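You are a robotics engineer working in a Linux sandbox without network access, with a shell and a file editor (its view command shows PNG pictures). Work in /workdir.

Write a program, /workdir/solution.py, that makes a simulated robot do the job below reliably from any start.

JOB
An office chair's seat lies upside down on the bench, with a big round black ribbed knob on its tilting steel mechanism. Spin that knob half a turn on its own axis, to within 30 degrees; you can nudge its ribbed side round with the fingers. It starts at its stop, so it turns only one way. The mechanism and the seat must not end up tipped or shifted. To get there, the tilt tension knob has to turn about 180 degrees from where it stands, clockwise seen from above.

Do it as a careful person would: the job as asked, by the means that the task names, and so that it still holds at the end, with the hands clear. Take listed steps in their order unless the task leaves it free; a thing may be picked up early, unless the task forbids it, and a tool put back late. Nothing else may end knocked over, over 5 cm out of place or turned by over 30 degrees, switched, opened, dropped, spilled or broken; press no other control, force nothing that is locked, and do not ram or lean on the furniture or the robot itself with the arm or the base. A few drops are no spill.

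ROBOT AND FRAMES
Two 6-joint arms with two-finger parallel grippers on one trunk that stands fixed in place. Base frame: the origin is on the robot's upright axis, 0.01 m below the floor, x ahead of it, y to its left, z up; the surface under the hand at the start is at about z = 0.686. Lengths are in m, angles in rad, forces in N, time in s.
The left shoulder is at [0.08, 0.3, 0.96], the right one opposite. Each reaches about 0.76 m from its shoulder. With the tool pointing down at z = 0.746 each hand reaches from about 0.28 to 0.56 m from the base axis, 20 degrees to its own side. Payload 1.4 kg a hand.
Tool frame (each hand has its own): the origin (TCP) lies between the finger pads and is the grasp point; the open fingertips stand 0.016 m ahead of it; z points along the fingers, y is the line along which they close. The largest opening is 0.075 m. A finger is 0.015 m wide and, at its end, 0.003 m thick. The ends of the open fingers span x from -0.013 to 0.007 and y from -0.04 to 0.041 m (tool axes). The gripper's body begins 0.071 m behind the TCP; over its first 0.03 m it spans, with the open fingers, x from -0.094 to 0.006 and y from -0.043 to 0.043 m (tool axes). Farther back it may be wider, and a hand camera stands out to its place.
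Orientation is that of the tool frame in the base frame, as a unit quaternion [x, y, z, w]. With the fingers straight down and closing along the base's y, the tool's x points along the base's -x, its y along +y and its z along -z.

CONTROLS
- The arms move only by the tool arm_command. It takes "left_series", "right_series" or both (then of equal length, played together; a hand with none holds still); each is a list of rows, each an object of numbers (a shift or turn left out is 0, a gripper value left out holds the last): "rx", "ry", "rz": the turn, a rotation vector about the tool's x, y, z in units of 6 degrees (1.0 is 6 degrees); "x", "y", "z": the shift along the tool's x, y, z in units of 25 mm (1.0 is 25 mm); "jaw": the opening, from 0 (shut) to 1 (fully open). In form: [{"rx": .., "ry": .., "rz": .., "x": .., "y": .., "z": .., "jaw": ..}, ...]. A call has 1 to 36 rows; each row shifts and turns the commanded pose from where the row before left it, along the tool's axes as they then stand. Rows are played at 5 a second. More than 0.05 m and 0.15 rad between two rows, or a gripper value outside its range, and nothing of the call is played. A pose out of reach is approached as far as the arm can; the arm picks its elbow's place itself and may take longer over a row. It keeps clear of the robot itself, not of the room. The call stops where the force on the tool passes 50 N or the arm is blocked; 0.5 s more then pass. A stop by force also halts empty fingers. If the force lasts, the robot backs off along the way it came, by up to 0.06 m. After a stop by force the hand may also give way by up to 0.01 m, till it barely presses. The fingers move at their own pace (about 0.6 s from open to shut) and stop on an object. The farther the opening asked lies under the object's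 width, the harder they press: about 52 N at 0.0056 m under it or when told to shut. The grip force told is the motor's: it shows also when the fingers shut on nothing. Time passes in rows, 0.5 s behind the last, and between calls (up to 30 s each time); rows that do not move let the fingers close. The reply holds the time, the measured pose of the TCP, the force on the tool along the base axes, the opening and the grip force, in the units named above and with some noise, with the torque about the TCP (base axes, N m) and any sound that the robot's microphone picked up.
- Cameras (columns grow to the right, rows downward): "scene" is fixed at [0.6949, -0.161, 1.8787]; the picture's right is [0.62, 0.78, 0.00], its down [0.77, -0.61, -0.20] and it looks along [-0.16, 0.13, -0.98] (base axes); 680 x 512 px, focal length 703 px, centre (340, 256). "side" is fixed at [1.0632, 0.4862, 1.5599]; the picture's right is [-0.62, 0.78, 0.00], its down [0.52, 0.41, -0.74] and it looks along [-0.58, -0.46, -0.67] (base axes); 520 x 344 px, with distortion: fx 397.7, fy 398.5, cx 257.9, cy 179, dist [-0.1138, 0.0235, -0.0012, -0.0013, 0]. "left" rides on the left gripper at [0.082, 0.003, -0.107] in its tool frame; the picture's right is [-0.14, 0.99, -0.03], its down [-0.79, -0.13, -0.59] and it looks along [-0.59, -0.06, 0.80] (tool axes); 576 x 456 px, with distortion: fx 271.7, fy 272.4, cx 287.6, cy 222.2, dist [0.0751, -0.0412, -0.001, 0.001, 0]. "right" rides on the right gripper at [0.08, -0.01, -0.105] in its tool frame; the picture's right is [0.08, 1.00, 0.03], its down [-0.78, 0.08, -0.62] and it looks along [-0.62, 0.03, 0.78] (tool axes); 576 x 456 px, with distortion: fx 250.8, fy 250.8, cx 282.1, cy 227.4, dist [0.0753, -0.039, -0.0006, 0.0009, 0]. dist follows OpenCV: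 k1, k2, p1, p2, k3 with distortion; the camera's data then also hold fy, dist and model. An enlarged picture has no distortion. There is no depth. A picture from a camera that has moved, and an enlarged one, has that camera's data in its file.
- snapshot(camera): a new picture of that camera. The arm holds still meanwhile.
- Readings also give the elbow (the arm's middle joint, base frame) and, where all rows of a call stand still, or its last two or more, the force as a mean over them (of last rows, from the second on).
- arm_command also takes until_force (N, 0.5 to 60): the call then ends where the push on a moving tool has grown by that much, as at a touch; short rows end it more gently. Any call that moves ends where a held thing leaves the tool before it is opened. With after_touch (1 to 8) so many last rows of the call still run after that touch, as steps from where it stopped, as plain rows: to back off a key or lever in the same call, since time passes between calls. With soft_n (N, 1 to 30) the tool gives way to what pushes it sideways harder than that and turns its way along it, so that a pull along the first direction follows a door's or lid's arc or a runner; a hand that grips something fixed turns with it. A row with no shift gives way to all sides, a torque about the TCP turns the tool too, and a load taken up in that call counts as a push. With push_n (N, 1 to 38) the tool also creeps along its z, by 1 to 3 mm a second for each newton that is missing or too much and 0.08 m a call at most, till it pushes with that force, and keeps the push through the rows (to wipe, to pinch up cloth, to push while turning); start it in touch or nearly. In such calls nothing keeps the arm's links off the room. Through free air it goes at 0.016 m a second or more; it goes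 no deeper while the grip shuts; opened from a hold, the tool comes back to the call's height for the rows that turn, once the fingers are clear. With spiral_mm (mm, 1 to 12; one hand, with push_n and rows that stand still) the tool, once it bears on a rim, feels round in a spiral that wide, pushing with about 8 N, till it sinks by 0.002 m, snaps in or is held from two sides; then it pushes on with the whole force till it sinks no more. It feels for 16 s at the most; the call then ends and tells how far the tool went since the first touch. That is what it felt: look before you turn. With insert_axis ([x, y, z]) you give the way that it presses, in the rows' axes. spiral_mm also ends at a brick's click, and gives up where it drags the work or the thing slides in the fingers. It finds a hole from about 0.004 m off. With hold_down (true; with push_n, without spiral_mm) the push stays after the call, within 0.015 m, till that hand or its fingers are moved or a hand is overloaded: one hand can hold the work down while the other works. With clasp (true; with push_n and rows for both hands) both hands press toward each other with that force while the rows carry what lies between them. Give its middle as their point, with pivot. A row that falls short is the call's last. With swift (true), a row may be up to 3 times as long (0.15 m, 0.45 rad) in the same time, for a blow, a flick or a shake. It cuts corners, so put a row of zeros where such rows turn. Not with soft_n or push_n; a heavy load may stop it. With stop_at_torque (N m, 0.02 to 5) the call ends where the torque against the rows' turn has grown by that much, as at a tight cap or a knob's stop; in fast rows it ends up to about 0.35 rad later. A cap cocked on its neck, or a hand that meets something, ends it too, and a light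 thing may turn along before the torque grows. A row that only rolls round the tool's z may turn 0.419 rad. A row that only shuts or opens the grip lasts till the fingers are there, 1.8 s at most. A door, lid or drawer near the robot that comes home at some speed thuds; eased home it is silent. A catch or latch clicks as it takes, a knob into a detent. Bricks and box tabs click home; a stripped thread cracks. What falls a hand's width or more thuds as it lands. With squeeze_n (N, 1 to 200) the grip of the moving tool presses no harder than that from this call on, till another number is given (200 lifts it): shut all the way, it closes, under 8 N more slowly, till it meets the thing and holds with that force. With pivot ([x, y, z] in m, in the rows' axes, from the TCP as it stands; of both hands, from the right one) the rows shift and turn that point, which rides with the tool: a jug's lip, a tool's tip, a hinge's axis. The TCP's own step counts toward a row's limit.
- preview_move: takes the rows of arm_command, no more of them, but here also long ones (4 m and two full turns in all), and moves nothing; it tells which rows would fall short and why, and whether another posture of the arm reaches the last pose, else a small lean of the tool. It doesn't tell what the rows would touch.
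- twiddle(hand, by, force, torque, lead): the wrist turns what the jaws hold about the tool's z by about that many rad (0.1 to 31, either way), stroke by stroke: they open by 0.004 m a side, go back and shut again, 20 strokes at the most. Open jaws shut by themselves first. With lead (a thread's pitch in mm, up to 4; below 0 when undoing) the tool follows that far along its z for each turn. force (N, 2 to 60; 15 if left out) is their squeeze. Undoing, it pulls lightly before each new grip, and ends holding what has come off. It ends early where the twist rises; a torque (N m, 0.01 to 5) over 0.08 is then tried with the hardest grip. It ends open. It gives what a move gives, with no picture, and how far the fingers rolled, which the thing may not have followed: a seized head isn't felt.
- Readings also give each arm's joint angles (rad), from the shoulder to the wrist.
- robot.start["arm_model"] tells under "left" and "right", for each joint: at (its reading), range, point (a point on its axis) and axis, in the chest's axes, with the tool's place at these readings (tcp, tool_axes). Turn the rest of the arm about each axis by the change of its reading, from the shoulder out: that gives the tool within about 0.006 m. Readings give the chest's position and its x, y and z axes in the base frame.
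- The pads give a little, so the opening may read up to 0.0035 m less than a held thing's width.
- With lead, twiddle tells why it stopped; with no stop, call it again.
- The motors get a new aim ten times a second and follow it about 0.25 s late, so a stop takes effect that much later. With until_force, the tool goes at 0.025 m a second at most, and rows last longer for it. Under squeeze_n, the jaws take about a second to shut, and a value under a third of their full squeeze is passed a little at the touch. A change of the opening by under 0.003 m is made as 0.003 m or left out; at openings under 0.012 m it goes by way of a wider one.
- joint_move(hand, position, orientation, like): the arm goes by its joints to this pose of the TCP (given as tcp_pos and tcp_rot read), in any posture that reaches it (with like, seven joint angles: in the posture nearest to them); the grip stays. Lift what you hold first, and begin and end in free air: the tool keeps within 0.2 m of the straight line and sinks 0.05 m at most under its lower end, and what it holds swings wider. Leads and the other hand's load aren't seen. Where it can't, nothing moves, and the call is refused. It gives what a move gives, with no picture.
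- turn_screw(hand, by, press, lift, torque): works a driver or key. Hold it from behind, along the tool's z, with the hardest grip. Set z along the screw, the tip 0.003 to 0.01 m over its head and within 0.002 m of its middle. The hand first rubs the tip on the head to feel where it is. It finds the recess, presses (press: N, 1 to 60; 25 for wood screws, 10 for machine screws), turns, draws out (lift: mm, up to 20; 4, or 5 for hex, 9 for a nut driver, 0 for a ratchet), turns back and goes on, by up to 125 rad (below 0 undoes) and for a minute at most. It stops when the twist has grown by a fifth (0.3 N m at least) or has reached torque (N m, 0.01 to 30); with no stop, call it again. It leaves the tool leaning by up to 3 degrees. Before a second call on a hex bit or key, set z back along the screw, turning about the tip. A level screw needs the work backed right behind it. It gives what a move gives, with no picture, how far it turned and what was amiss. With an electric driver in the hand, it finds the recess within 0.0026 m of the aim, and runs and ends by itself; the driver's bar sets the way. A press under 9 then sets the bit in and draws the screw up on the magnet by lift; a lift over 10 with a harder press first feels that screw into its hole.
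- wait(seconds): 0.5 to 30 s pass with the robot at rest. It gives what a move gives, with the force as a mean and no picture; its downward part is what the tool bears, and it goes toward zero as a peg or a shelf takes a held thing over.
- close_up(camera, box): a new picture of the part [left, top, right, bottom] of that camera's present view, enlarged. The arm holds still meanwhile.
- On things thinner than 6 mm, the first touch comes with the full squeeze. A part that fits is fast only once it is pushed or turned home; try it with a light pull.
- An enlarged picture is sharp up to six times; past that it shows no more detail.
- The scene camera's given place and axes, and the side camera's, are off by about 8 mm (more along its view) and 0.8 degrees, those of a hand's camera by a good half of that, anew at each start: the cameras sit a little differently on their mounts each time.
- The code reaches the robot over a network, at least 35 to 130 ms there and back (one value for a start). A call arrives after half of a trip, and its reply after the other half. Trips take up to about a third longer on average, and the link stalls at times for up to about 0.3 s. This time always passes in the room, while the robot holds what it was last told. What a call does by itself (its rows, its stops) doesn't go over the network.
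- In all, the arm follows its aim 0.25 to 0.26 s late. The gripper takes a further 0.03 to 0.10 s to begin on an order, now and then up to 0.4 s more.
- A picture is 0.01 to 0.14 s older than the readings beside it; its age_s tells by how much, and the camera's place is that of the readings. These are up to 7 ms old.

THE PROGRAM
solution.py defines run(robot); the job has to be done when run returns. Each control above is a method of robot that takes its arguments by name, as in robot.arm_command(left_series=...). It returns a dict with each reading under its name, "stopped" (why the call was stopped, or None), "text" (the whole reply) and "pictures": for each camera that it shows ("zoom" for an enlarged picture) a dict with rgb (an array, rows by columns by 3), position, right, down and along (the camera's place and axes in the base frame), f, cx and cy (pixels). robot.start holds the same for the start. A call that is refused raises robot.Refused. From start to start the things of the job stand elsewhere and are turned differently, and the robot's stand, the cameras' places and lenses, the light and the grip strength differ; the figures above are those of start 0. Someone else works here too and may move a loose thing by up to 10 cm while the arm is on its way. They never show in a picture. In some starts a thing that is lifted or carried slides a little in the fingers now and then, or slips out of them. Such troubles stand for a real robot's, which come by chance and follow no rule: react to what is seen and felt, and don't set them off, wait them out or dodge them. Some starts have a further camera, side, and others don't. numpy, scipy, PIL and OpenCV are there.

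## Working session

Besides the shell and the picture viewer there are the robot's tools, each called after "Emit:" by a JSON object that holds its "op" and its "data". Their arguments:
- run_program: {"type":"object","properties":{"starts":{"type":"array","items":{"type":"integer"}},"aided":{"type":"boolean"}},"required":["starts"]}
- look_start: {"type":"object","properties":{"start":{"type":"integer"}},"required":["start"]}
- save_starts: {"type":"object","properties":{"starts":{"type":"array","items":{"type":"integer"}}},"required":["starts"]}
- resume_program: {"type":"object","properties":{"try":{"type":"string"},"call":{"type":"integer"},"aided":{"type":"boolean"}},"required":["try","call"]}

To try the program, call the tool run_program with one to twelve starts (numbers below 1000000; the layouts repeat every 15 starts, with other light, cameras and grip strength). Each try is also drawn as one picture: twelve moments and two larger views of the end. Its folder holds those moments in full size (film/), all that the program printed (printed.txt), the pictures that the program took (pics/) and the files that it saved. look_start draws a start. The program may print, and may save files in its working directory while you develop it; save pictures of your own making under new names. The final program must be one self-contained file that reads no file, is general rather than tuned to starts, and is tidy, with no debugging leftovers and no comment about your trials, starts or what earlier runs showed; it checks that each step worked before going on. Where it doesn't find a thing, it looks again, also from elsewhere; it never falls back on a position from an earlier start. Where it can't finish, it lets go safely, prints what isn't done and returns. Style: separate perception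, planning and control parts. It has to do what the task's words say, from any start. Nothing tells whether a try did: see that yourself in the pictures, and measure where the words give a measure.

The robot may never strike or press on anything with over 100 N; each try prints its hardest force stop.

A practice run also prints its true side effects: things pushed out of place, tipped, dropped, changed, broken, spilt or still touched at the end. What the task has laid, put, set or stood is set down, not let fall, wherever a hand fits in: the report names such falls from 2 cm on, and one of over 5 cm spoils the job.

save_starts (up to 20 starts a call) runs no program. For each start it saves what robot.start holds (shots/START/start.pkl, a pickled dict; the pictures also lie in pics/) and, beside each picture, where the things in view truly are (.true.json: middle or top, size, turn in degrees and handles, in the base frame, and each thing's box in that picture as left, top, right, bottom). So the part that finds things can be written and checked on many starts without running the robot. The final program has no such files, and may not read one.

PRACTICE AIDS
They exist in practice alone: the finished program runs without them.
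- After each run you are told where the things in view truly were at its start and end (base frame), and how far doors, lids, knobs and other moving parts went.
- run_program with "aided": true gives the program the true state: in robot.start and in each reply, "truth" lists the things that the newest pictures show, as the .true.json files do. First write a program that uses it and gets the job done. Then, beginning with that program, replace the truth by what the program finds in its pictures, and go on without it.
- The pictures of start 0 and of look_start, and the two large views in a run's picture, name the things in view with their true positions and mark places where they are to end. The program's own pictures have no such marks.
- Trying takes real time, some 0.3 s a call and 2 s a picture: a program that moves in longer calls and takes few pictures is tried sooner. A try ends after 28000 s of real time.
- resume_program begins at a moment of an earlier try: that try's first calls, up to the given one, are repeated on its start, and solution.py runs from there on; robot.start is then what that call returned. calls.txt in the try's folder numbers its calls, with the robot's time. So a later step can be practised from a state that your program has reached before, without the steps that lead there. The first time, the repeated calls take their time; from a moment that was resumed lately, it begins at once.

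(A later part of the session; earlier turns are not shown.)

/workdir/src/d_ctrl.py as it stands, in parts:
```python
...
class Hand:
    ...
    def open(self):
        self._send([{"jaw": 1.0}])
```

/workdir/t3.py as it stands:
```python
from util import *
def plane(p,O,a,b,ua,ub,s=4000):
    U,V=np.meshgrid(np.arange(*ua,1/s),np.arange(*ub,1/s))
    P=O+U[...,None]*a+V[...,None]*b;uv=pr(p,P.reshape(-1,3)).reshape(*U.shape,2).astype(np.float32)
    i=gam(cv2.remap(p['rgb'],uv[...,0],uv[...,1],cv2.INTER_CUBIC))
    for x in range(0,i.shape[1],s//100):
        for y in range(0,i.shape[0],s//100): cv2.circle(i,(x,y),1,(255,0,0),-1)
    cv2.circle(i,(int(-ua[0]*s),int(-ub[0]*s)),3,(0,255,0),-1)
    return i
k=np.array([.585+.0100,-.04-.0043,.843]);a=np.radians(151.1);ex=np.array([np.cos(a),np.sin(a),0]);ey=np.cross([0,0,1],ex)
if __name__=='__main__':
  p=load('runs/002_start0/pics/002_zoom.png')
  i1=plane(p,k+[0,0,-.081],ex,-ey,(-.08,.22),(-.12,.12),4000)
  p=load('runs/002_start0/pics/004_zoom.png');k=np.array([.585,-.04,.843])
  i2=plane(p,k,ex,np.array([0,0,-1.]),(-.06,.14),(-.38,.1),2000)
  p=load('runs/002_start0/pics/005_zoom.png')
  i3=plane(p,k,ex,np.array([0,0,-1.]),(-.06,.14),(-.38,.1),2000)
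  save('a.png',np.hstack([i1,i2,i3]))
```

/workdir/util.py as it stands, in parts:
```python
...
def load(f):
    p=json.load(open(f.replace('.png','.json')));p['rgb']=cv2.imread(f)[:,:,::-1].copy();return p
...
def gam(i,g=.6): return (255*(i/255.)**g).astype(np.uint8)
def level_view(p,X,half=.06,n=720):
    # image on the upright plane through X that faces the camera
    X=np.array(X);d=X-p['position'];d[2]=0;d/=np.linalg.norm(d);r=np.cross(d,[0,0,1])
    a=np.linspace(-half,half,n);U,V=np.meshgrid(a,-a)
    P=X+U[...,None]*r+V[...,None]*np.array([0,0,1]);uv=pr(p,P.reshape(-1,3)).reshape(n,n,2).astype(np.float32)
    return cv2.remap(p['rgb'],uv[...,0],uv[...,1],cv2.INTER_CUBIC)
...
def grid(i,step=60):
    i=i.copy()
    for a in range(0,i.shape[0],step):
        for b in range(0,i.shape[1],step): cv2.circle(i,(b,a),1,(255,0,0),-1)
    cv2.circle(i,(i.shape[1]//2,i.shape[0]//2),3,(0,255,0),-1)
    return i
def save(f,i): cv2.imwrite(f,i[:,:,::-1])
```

Emit:
{"op": "run_program", "data": {"starts": [1,2,3,5,7,54], "aided": true}}

```text
start 1: the program ran to its end; ended at 13 s after 10 calls; force stops 0; side effects: none; picture: runs/009_start1/film.png
truly, at the start (base frame, m): tilt tension knob middle [0.614, -0.026, 0.794], turned to 0.0 degrees (shut 0.0, open 720.0); chair seat middle [0.567, 0.001, 0.686], turned 60.0 degrees; gas lift outer tube middle [0.542, 0.015, 1.011], slid to -0.0 (shut 0.0, open 0.093); gas lift middle [0.542, 0.015, 0.841], turned 44.0 degrees; machine screw middle [0.543, -0.077, 0.72], turned -130.0 degrees; tilt housing middle [0.578, -0.006, 0.744], turned to -0.0 degrees (shut 0.0, open 10.0); chair tilt mechanism middle [0.562, 0.003, 0.734], turned 60.0 degrees
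truly, at the end (base frame, m): tilt tension knob middle [0.614, -0.026, 0.794], turned to 0.0 degrees (shut 0.0, open 720.0); chair seat middle [0.567, 0.001, 0.686], turned 60.0 degrees; tilt housing middle [0.578, -0.006, 0.744], turned to -0.0 degrees (shut 0.0, open 10.0); machine screw middle [0.543, -0.077, 0.72], turned -130.0 degrees; chair tilt mechanism middle [0.562, 0.003, 0.734], turned 60.0 degrees; gas lift middle [0.542, 0.015, 0.841], turned 44.0 degrees; machine screw middle [0.678, -0.008, 0.725], turned 60.0 degrees; long cross-head screwdriver middle [0.713, 0.033, 0.727], turned 136.0 degrees; gas lift outer tube middle [0.542, 0.015, 1.011], slid to -0.0 (shut 0.0, open 0.093); seat height lever middle [0.643, 0.182, 0.758], turned to -0.0 degrees (shut 0.0, open 9.0); mobile phone middle [0.818, -0.282, 0.65], turned 174.0 degrees; short cross-head screwdriver middle [0.94, -0.109, 0.658], turned -140.0 degrees; left-hand loop armrest middle [0.509, -0.481, 0.699], turned -114.0 degrees; machine screw middle [0.488, -0.451, 0.65], turned -147.0 degrees; machine screw middle [0.978, 0.057, 0.653], turned 165.0 degrees; machine screw middle [0.481, -0.473, 0.65], turned 101.0 degrees
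truly, parts that move: tilt tension knob turns from 0 (shut) to 720 (open) degrees: 0 at the start, 0 to 0 on the way, 0 at the end; gas lift outer tube slides from 0 (shut) to 93 (open) mm: -0 at the start, -0 to -0 on the way, -0 at the end; tilt housing turns from 0 (shut) to 10 (open) degrees: -0 at the start, -0 to -0 on the way, -0 at the end; seat height lever turns from 0 (shut) to 9 (open) degrees: -0 at the start, -0 to -0 on the way, -0 at the end
right 0.011758083183177611 266.31028556385775 24.0 1.1013891696929932
2 1.3504929542541504
[ 0.0023  0.0007 -0.0033  0.0077  0.002   0.005 ] [ 0.138  0.705  0.876  1.089  0.927 -0.874]
[ 0.0005 -0.0002 -0.0043  0.0106  0.0017  0.004 ] [ 0.079  1.204  0.74   0.885  0.454 -1.227]
[-0.0022  0.0015 -0.0084 -0.006   0.019   0.0032] [ 0.155  1.257  0.803  0.625  0.468 -1.068]

start 2: the program ran to its end; ended at 14 s after 10 calls; force stops 0; side effects: none; picture: runs/009_start2/film.png
truly, at the start (base frame, m): tilt tension knob middle [0.67, 0.019, 0.887], turned to 0.0 degrees (shut 0.0, open 720.0); chair seat middle [0.62, 0.052, 0.768], turned 57.0 degrees; left-hand loop armrest middle [0.53, -0.474, 0.783], turned -117.0 degrees; machine screw middle [0.51, -0.44, 0.729], turned -150.0 degrees; machine screw middle [0.5, -0.464, 0.729], turned 98.0 degrees; machine screw middle [0.478, -0.5, 0.729], turned 68.0 degrees; right-hand loop armrest middle [0.492, -0.507, 0.768], turned -119.0 degrees; machine screw middle [0.523, -0.499, 0.729], turned -12.0 degrees; gas lift middle [0.594, 0.068, 0.939], turned 41.0 degrees; seat height lever middle [0.714, 0.246, 0.847], turned to -0.0 degrees (shut 0.0, open 9.0); machine screw middle [0.59, -0.033, 0.806], turned -141.0 degrees; chair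 tilt mechanism middle [0.615, 0.055, 0.821], turned 57.0 degrees; tilt housing middle [0.632, 0.044, 0.832], turned to -0.0 degrees (shut 0.0, open 10.0); gas lift outer tube middle [0.594, 0.068, 1.125], slid to -0.0 (shut 0.0, open 0.103); long cross-head screwdriver middle [0.782, 0.079, 0.813], turned 133.0 degrees; blue rag middle [0.195, -0.66, 0.727], its own corners [[0.187, -0.777, 0.727], [0.308, -0.67, 0.727], [0.204, -0.548, 0.728], [0.083, -0.655, 0.727]], 100% lying open
truly, at the end (base frame, m): tilt tension knob middle [0.67, 0.019, 0.887], turned to 0.0 degrees (shut 0.0, open 720.0); chair seat middle [0.62, 0.052, 0.768], turned 57.0 degrees; tilt housing middle [0.632, 0.044, 0.832], turned to -0.0 degrees (shut 0.0, open 10.0); machine screw middle [0.59, -0.033, 0.806], turned -141.0 degrees; gas lift middle [0.594, 0.068, 0.939], turned 41.0 degrees; chair tilt mechanism middle [0.615, 0.055, 0.821], turned 57.0 degrees; machine screw middle [0.742, 0.035, 0.811], turned 57.0 degrees; long cross-head screwdriver middle [0.782, 0.079, 0.813], turned 133.0 degrees; gas lift outer tube middle [0.594, 0.068, 1.125], slid to -0.0 (shut 0.0, open 0.103); seat height lever middle [0.714, 0.246, 0.847], turned to -0.0 degrees (shut 0.0, open 9.0); short cross-head screwdriver middle [1.024, -0.089, 0.737], turned -143.0 degrees; mobile phone middle [0.907, -0.267, 0.728], turned 106.0 degrees
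truly, parts that move: tilt tension knob turns from 0 (shut) to 720 (open) degrees: 0 at the start, 0 to 0 on the way, 0 at the end; seat height lever turns from 0 (shut) to 9 (open) degrees: -0 at the start, -0 to -0 on the way, -0 at the end; tilt housing turns from 0 (shut) to 10 (open) degrees: -0 at the start, -0 to -0 on the way, -0 at the end; gas lift outer tube slides from 0 (shut) to 103 (open) mm: -0 at the start, -0 to -0 on the way, -0 at the end
right 0.014661609786473073 247.62210387891236 20.0 1.3722689151763916
2 1.6738102436065674
[-0.0007  0.0026  0.0061  0.0019 -0.0166  0.0149] [ 0.26   0.679  0.986  0.819  1.129 -0.489]
[ 0.0001 -0.0014 -0.0088  0.0017  0.0113 -0.0003] [ 0.187  0.846  1.19   0.113  0.667 -0.487]
[ 0.0015  0.0028 -0.0051 -0.0044  0.0024 -0.002 ] [ 0.25   1.018  1.04   0.051  0.719 -0.421]

start 3: the program ran to its end; ended at 13 s after 11 calls; force stops 0; side effects: none; picture: runs/009_start3/film.png
truly, at the start (base frame, m): tilt tension knob middle [0.616, -0.107, 0.924], turned to 0.0 degrees (shut 0.0, open 720.0); chair seat middle [0.565, -0.071, 0.8], turned 55.0 degrees; machine screw middle [0.531, -0.158, 0.839], turned -135.0 degrees; tilt housing middle [0.577, -0.08, 0.867], turned to -0.0 degrees (shut 0.0, open 10.0); chair tilt mechanism middle [0.559, -0.068, 0.855], turned 55.0 degrees; left-hand loop armrest middle [0.453, -0.618, 0.815], turned -119.0 degrees; gas lift middle [0.538, -0.053, 0.978], turned 39.0 degrees; machine screw middle [0.433, -0.582, 0.759], turned -152.0 degrees; seat height lever middle [0.669, 0.128, 0.883], turned to -0.0 degrees (shut 0.0, open 9.0); machine screw middle [0.422, -0.607, 0.759], turned 96.0 degrees; machine screw middle [0.398, -0.643, 0.759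], turned 66.0 degrees; machine screw middle [0.691, -0.092, 0.845], turned 55.0 degrees; machine screw middle [0.445, -0.644, 0.759], turned -14.0 degrees; right-hand loop armrest middle [0.412, -0.652, 0.8], turned -121.0 degrees; mobile phone middle [0.758, -0.421, 0.758], turned 144.0 degrees; gas lift outer tube middle [0.538, -0.053, 1.174], slid to -0.0 (shut 0.0, open 0.107)
truly, at the end (base frame, m): tilt tension knob middle [0.616, -0.107, 0.924], turned to 0.0 degrees (shut 0.0, open 720.0); chair seat middle [0.565, -0.071, 0.8], turned 55.0 degrees; tilt housing middle [0.577, -0.08, 0.867], turned to -0.0 degrees (shut 0.0, open 10.0); machine screw middle [0.531, -0.158, 0.839], turned -135.0 degrees; gas lift middle [0.538, -0.053, 0.978], turned 39.0 degrees; machine screw middle [0.691, -0.092, 0.845], turned 55.0 degrees; chair tilt mechanism middle [0.559, -0.068, 0.855], turned 55.0 degrees; long cross-head screwdriver middle [0.735, -0.048, 0.848], turned 131.0 degrees; gas lift outer tube middle [0.538, -0.053, 1.174], slid to -0.0 (shut 0.0, open 0.107); seat height lever middle [0.669, 0.128, 0.883], turned to -0.0 degrees (shut 0.0, open 9.0); mobile phone middle [0.758, -0.421, 0.758], turned 144.0 degrees; short cross-head screwdriver middle [0.983, -0.232, 0.769], turned -145.0 degrees
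truly, parts that move: tilt tension knob turns from 0 (shut) to 720 (open) degrees: 0 at the start, 0 to 0 on the way, 0 at the end; tilt housing turns from 0 (shut) to 10 (open) degrees: -0 at the start, -0 to -0 on the way, -0 at the end; seat height lever turns from 0 (shut) to 9 (open) degrees: -0 at the start, -0 to -0 on the way, -0 at the end; gas lift outer tube slides from 0 (shut) to 107 (open) mm: -0 at the start, -0 to -0 on the way, -0 at the end
right 0.024871641729971115 259.13383091752075 24.0 1.198157548904419
2 1.4386215209960938
[ 0.0019  0.0017 -0.0011  0.0011 -0.0017  0.0042] [-0.044  0.663  0.946  1.166  0.862 -1.037]
[-0.0004  0.002  -0.0033  0.0083 -0.0003  0.0063] [-0.073  1.04   0.539  1.297  0.443 -1.279]
[ 0.0002  0.002   0.0091 -0.0064 -0.0157  0.0048] [ 0.014  0.969  0.831  0.909  0.464 -1.1  ]

start 5: the program ran to its end; ended at 14 s after 12 calls; force stops 0; side effects: none; picture: runs/009_start5/film.png
truly, at the start (base frame, m): tilt tension knob middle [0.562, 0.078, 0.786], turned to 0.0 degrees (shut 0.0, open 720.0); chair seat middle [0.513, 0.1, 0.679], turned 67.0 degrees; gas lift outer tube middle [0.487, 0.11, 1.0], slid to -0.0 (shut 0.0, open 0.092); gas lift middle [0.487, 0.11, 0.833], turned 51.0 degrees; tilt housing middle [0.525, 0.094, 0.737], turned to -0.0 degrees (shut 0.0, open 10.0); chair tilt mechanism middle [0.508, 0.102, 0.727], turned 67.0 degrees; machine screw middle [0.499, 0.021, 0.713], turned -123.0 degrees; seat height lever middle [0.566, 0.286, 0.751], turned to -0.0 degrees (shut 0.0, open 9.0); long cross-head screwdriver middle [0.652, 0.149, 0.72], turned 143.0 degrees
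truly, at the end (base frame, m): tilt tension knob middle [0.562, 0.078, 0.786], turned to 0.0 degrees (shut 0.0, open 720.0); chair seat middle [0.513, 0.1, 0.679], turned 67.0 degrees; tilt housing middle [0.525, 0.094, 0.737], turned to -0.0 degrees (shut 0.0, open 10.0); machine screw middle [0.499, 0.021, 0.713], turned -123.0 degrees; machine screw middle [0.623, 0.104, 0.718], turned 67.0 degrees; chair tilt mechanism middle [0.508, 0.102, 0.727], turned 67.0 degrees; gas lift middle [0.487, 0.11, 0.833], turned 51.0 degrees; long cross-head screwdriver middle [0.652, 0.149, 0.72], turned 143.0 degrees; gas lift outer tube middle [0.487, 0.11, 1.0], slid to -0.0 (shut 0.0, open 0.092); seat height lever middle [0.566, 0.286, 0.751], turned to -0.0 degrees (shut 0.0, open 9.0); mobile phone middle [0.761, -0.158, 0.644], turned 150.0 degrees; short cross-head screwdriver middle [0.892, 0.036, 0.653], turned -133.0 degrees; left-hand loop armrest middle [0.512, -0.379, 0.692], turned -107.0 degrees; machine screw middle [0.489, -0.352, 0.644], turned -141.0 degrees; machine screw middle [0.484, -0.375, 0.644], turned 107.0 degrees; machine screw middle [0.94, 0.197, 0.648], turned -55.0 degrees
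truly, parts that move: tilt tension knob turns from 0 (shut) to 720 (open) degrees: 0 at the start, 0 to 0 on the way, 0 at the end; gas lift outer tube slides from 0 (shut) to 92 (open) mm: -0 at the start, -0 to -0 on the way, -0 at the end; tilt housing turns from 0 (shut) to 10 (open) degrees: -0 at the start, -0 to -0 on the way, -0 at the end; seat height lever turns from 0 (shut) to 9 (open) degrees: -0 at the start, -0 to -0 on the way, -0 at the end
right 0.012093001049323147 274.4920788549368 24.0 1.0884926319122314
3 1.3653771877288818
[ 0.0024  0.0007 -0.0057  0.0027  0.0118  0.0017] [ 0.276  0.709  0.864  1.087  0.922 -0.874]
[ 0.0018 -0.0013 -0.0046  0.0049 -0.0046 -0.0009] [ 0.276  1.169  0.848  0.719  0.464 -1.119]
[-0.0005  0.0027 -0.0003  0.0055 -0.0046  0.0068] [ 0.353  1.257  0.855  0.494  0.501 -0.967]

start 7: the program ran to its end; ended at 15 s after 12 calls; force stops 0; side effects: none; picture: runs/009_start7/film.png
truly, at the start (base frame, m): tilt tension knob middle [0.549, -0.01, 0.907], turned to 0.0 degrees (shut 0.0, open 720.0); chair seat middle [0.59, -0.057, 0.784], turned -139.0 degrees; seat height lever middle [0.441, -0.223, 0.866], turned to -0.0 degrees (shut 0.0, open 9.0); long cross-head screwdriver middle [0.42, -0.037, 0.831], turned -63.0 degrees; castor wheel middle [0.295, 0.564, 0.848], turned to 0.0 degrees (shut 0.0, open 360.0); chair castor middle [0.311, 0.572, 0.825], turned 128.0 degrees; castor wheel middle [0.323, 0.586, 0.848], turned to 0.0 degrees (shut 0.0, open 360.0); flat washer middle [0.46, 0.554, 0.739], turned 142.0 degrees; flat washer middle [0.409, 0.564, 0.739], turned 143.0 degrees; machine screw middle [0.473, -0.005, 0.829], turned -139.0 degrees; tilt housing middle [0.58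, -0.045, 0.851], turned to -0.0 degrees (shut 0.0, open 10.0); gas lift middle [0.611, -0.08, 0.961], turned -155.0 degrees; chair tilt mechanism middle [0.594, -0.061, 0.839], turned -139.0 degrees; flat washer middle [0.388, 0.62, 0.739], turned -174.0 degrees; castor wheel middle [0.486, 0.656, 0.782], turned to -0.0 degrees (shut 0.0, open 360.0); machine screw middle [0.644, 0.019, 0.823], turned 23.0 degrees
truly, at the end (base frame, m): tilt tension knob middle [0.549, -0.01, 0.907], turned to 0.0 degrees (shut 0.0, open 720.0); chair seat middle [0.59, -0.057, 0.784], turned -139.0 degrees; seat height lever middle [0.441, -0.223, 0.866], turned to -0.0 degrees (shut 0.0, open 9.0); machine screw middle [0.473, -0.005, 0.829], turned -139.0 degrees; tilt housing middle [0.58, -0.045, 0.851], turned to -0.0 degrees (shut 0.0, open 10.0); gas lift middle [0.611, -0.08, 0.961], turned -155.0 degrees; chair tilt mechanism middle [0.594, -0.061, 0.839], turned -139.0 degrees; long cross-head screwdriver middle [0.42, -0.037, 0.831], turned -63.0 degrees; machine screw middle [0.644, 0.019, 0.823], turned 23.0 degrees; gas lift outer tube middle [0.611, -0.08, 1.155], slid to -0.0 (shut 0.0, open 0.107)
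truly, parts that move: tilt tension knob turns from 0 (shut) to 720 (open) degrees: 0 at the start, 0 to 0 on the way, 0 at the end; seat height lever turns from 0 (shut) to 9 (open) degrees: -0 at the start, -0 to -0 on the way, -0 at the end; castor wheel turns from 0 (shut) to 360 (open) degrees: 0 at the start, 0 to 0 on the way, 0 at the end; castor wheel turns from 0 (shut) to 360 (open) degrees: 0 at the start, 0 to 0 on the way, 0 at the end; tilt housing turns from 0 (shut) to 10 (open) degrees: -0 at the start, -0 to -0 on the way, -0 at the end; castor wheel turns from 0 (shut) to 360 (open) degrees: -0 at the start, -0 to -0 on the way, -0 at the end; gas lift outer tube slides from 0 (shut) to 107 (open) mm: -0 at the start, -0 to -0 on the way, -0 at the end
left 0.05292785117718145 132.63277339408623 32.0 0.9631123542785645
3 1.2130591869354248
[-0.0006 -0.0002  0.0039 -0.0048 -0.0107 -0.0121] [ 0.377  0.173  1.712  0.531  1.276 -0.311]
[-0.0021 -0.0012 -0.0052 -0.0025  0.0117 -0.0076] [ 0.414  0.22   1.976 -0.033  1.234 -0.23 ]
[ 0.0002 -0.001  -0.0043  0.0005  0.0066 -0.0044] [ 0.457  0.421  1.85  -0.113  1.264 -0.202]

start 54: the program ran to its end; ended at 12 s after 10 calls; force stops 0; side effects: none; picture: runs/009_start54/film.png
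truly, at the start (base frame, m): tilt tension knob middle [0.668, 0.009, 0.914], turned to 0.0 degrees (shut 0.0, open 720.0); chair seat middle [0.615, 0.043, 0.79], turned 58.0 degrees; left-hand loop armrest middle [0.527, -0.504, 0.806], turned -116.0 degrees; machine screw middle [0.505, -0.469, 0.749], turned -150.0 degrees; machine screw middle [0.496, -0.494, 0.749], turned 98.0 degrees; machine screw middle [0.473, -0.531, 0.749], turned 68.0 degrees; right-hand loop armrest middle [0.487, -0.539, 0.791], turned -119.0 degrees; machine screw middle [0.52, -0.53, 0.749], turned -12.0 degrees; seat height lever middle [0.71, 0.245, 0.873], turned to -0.0 degrees (shut 0.0, open 9.0); machine screw middle [0.585, -0.046, 0.829], turned -146.0 degrees; gas lift middle [0.588, 0.059, 0.968], turned 42.0 degrees; chair tilt mechanism middle [0.61, 0.046, 0.845], turned 58.0 degrees; tilt housing middle [0.628, 0.034, 0.857], turned to -0.0 degrees (shut 0.0, open 10.0); long cross-head screwdriver middle [0.783, 0.073, 0.837], turned 134.0 degrees; gas lift outer tube middle [0.588, 0.059, 1.161], slid to -0.0 (shut 0.0, open 0.107); machine screw middle [0.742, 0.027, 0.835], turned 58.0 degrees
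truly, at the end (base frame, m): tilt tension knob middle [0.668, 0.009, 0.914], turned to 0.0 degrees (shut 0.0, open 720.0); chair seat middle [0.615, 0.043, 0.79], turned 58.0 degrees; tilt housing middle [0.628, 0.034, 0.857], turned to -0.0 degrees (shut 0.0, open 10.0); gas lift middle [0.588, 0.059, 0.968], turned 42.0 degrees; machine screw middle [0.585, -0.046, 0.829], turned -146.0 degrees; chair tilt mechanism middle [0.61, 0.046, 0.845], turned 58.0 degrees; machine screw middle [0.742, 0.027, 0.835], turned 58.0 degrees; long cross-head screwdriver middle [0.783, 0.073, 0.837], turned 134.0 degrees; gas lift outer tube middle [0.588, 0.059, 1.161], slid to -0.0 (shut 0.0, open 0.107); seat height lever middle [0.71, 0.245, 0.873], turned to -0.0 degrees (shut 0.0, open 9.0); short cross-head screwdriver middle [1.036, -0.099, 0.759], turned -142.0 degrees; mobile phone middle [0.896, -0.3, 0.749], turned 93.0 degrees
truly, parts that move: tilt tension knob turns from 0 (shut) to 720 (open) degrees: 0 at the start, 0 to 0 on the way, 0 at the end; seat height lever turns from 0 (shut) to 9 (open) degrees: -0 at the start, -0 to -0 on the way, -0 at the end; tilt housing turns from 0 (shut) to 10 (open) degrees: -0 at the start, -0 to -0 on the way, -0 at the end; gas lift outer tube slides from 0 (shut) to 107 (open) mm: -0 at the start, -0 to -0 on the way, -0 at the end
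right 0.016046798952189155 246.92197108827 20.0 1.6838226318359375
2 2.117051124572754
[ 0.0018  0.0012 -0.0029  0.001   0.0005 -0.0003] [ 0.232  0.723  0.883  0.866  1.127 -0.496]
[ 0.0005 -0.0013 -0.0101  0.0059  0.0145  0.0043] [ 0.173  0.791  1.175  0.188  0.672 -0.492]
[ 0.0019  0.0011 -0.0043 -0.0043  0.0015 -0.002 ] [ 0.236  0.956  1.045  0.106  0.714 -0.422]
```

```bash
cd /workdir; cat > t5.py <<'E'
from util import *
import pickle,glob
rows=[]
for d in sorted(glob.glob('runs/009_*')):
    o=pickle.load(open(d+'/data.pkl','rb'));k=o['work'][0]
    v=o['views']
    ims=[level_view(v[0][1],k,.25,330),level_view(v[1][2],k,.075,330),level_view(v[2][2],k,.06,330)]
    rows.append(np.vstack([grid(gam(i),1000) for i in ims]))
save('a.png',np.hstack(rows))
E
python t5.py
```

```text
(no output)
```

View /workdir/a.png

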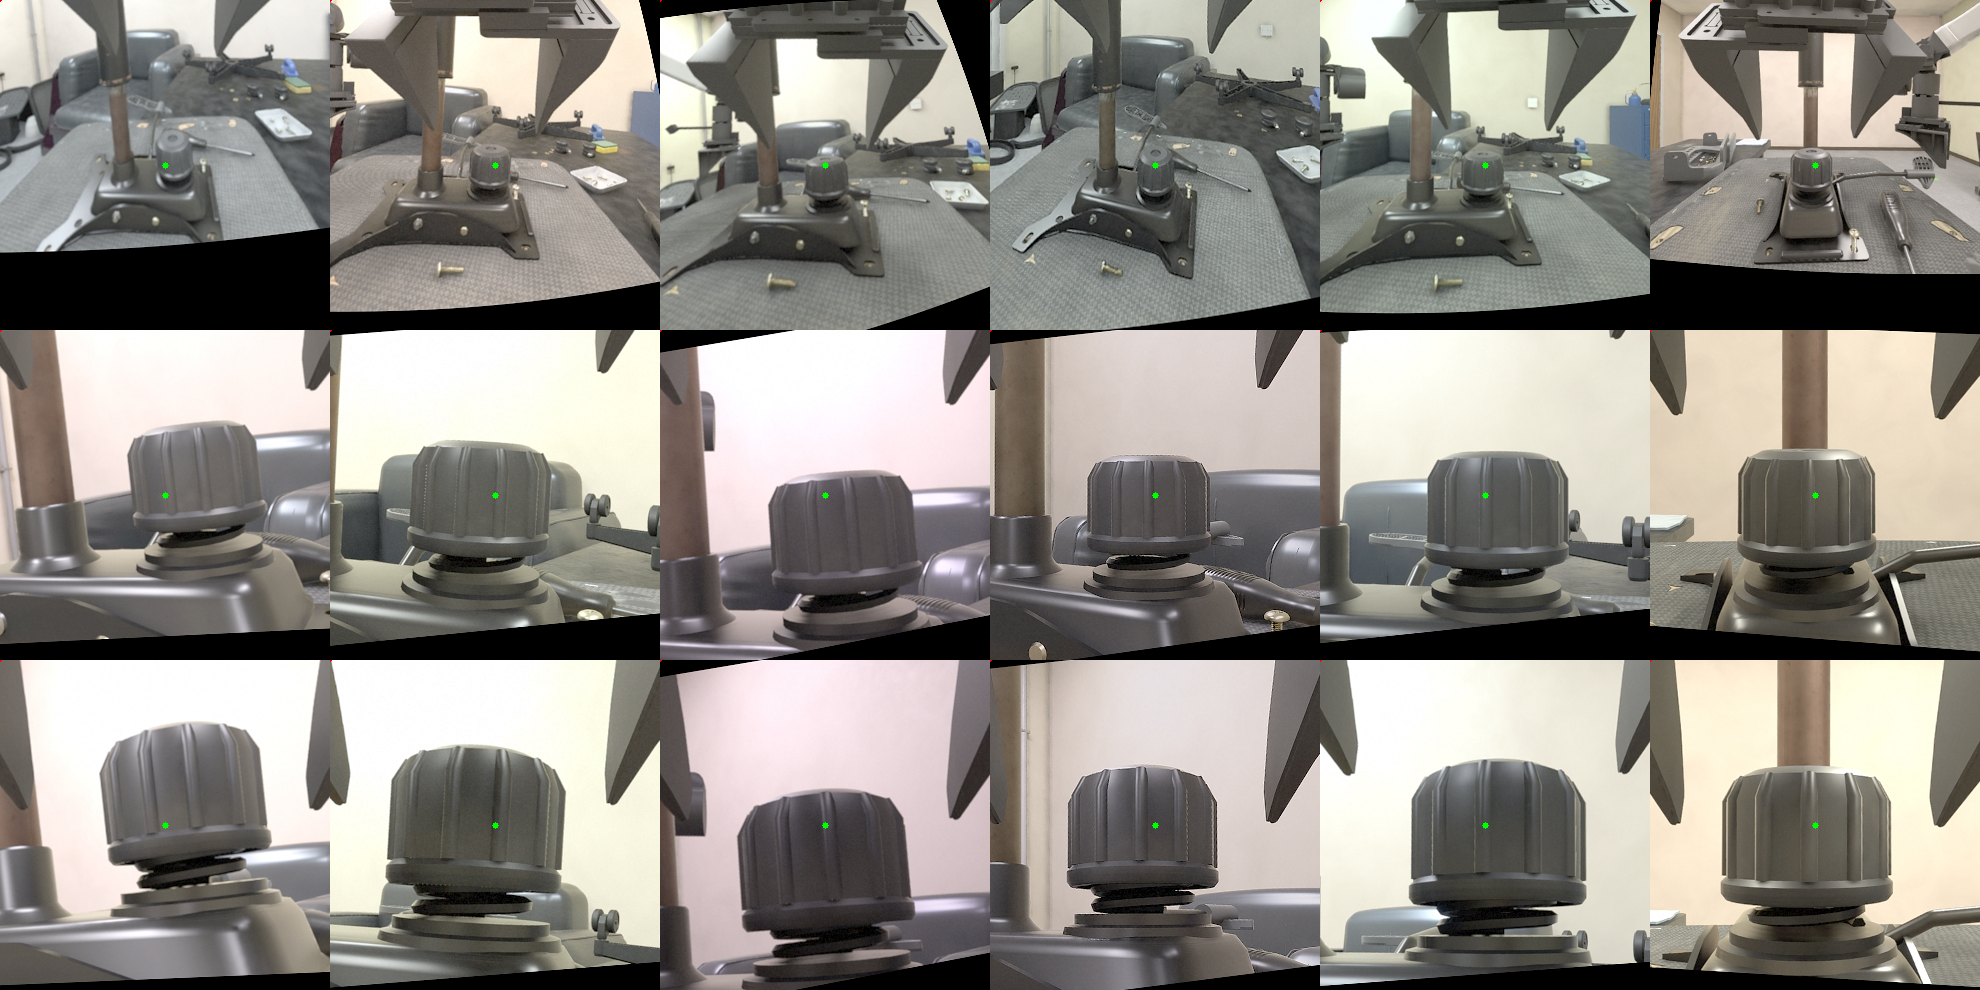

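```bash
cd /workdir; cat > t5.py <<'E'
from util import *
import pickle,glob
o=pickle.load(open('runs/009_start7/data.pkl','rb'));k,_,s=o['work'];p=o['views'][1][2];print(p['position']-k,s)
d=k-p['position'];d[2]=0;d/=np.linalg.norm(d);r=np.cross(d,[0,0,1])
i=level_view(p,k-0.004*r+[0,0,-.0055],.05*s,1000)
o=pickle.load(open('runs/009_start54/data.pkl','rb'));k,_,s=o['work'];p=o['views'][2][2];print(p['position']-k,s)
d=k-p['position'];d[2]=0;d/=np.linalg.norm(d);r=np.cross(d,[0,0,1])
j=level_view(p,k+0.005*r+[0,0,-.004],.05*s,1000)
save('a.png',np.hstack([grid(gam(i),50),grid(gam(j),50)])[200:])
E
python t5.py
```

```text
[-0.1504  0.1775  0.0285] 1.1034482758620692
[-0.0648 -0.1681 -0.0357] 1.1034482758620692
```

View /workdir/a.png

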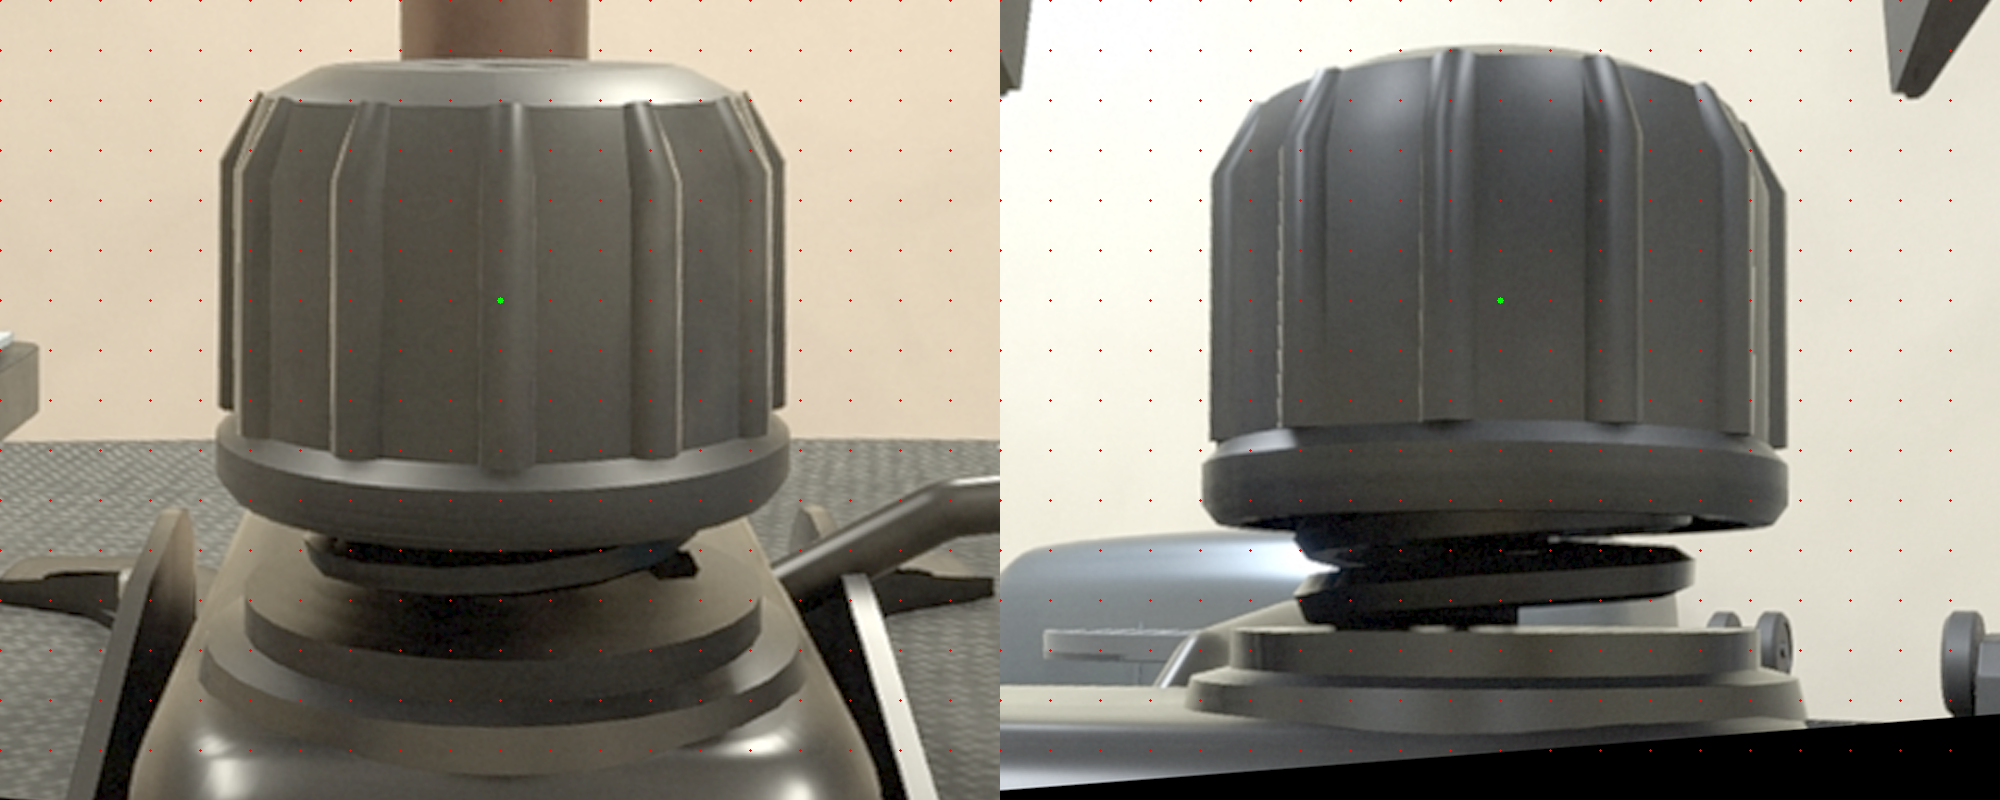

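```bash
cd /workdir; cat > t5.py <<'E'
from util import *
from t3 import plane
import pickle,glob
ims=[]
for d in ('runs/009_start5','runs/009_start7'):
    o=pickle.load(open(d+'/data.pkl','rb'));(p,R),pic,z=o['views'][1]
    ims.append(plane(pic,p+.006*R[:,0],R[:,1],-R[:,2],(-.08,.08),(-.03,.08),6000))
save('a.png',np.hstack(ims))
E
python t5.py
```

```text
(no output)
```

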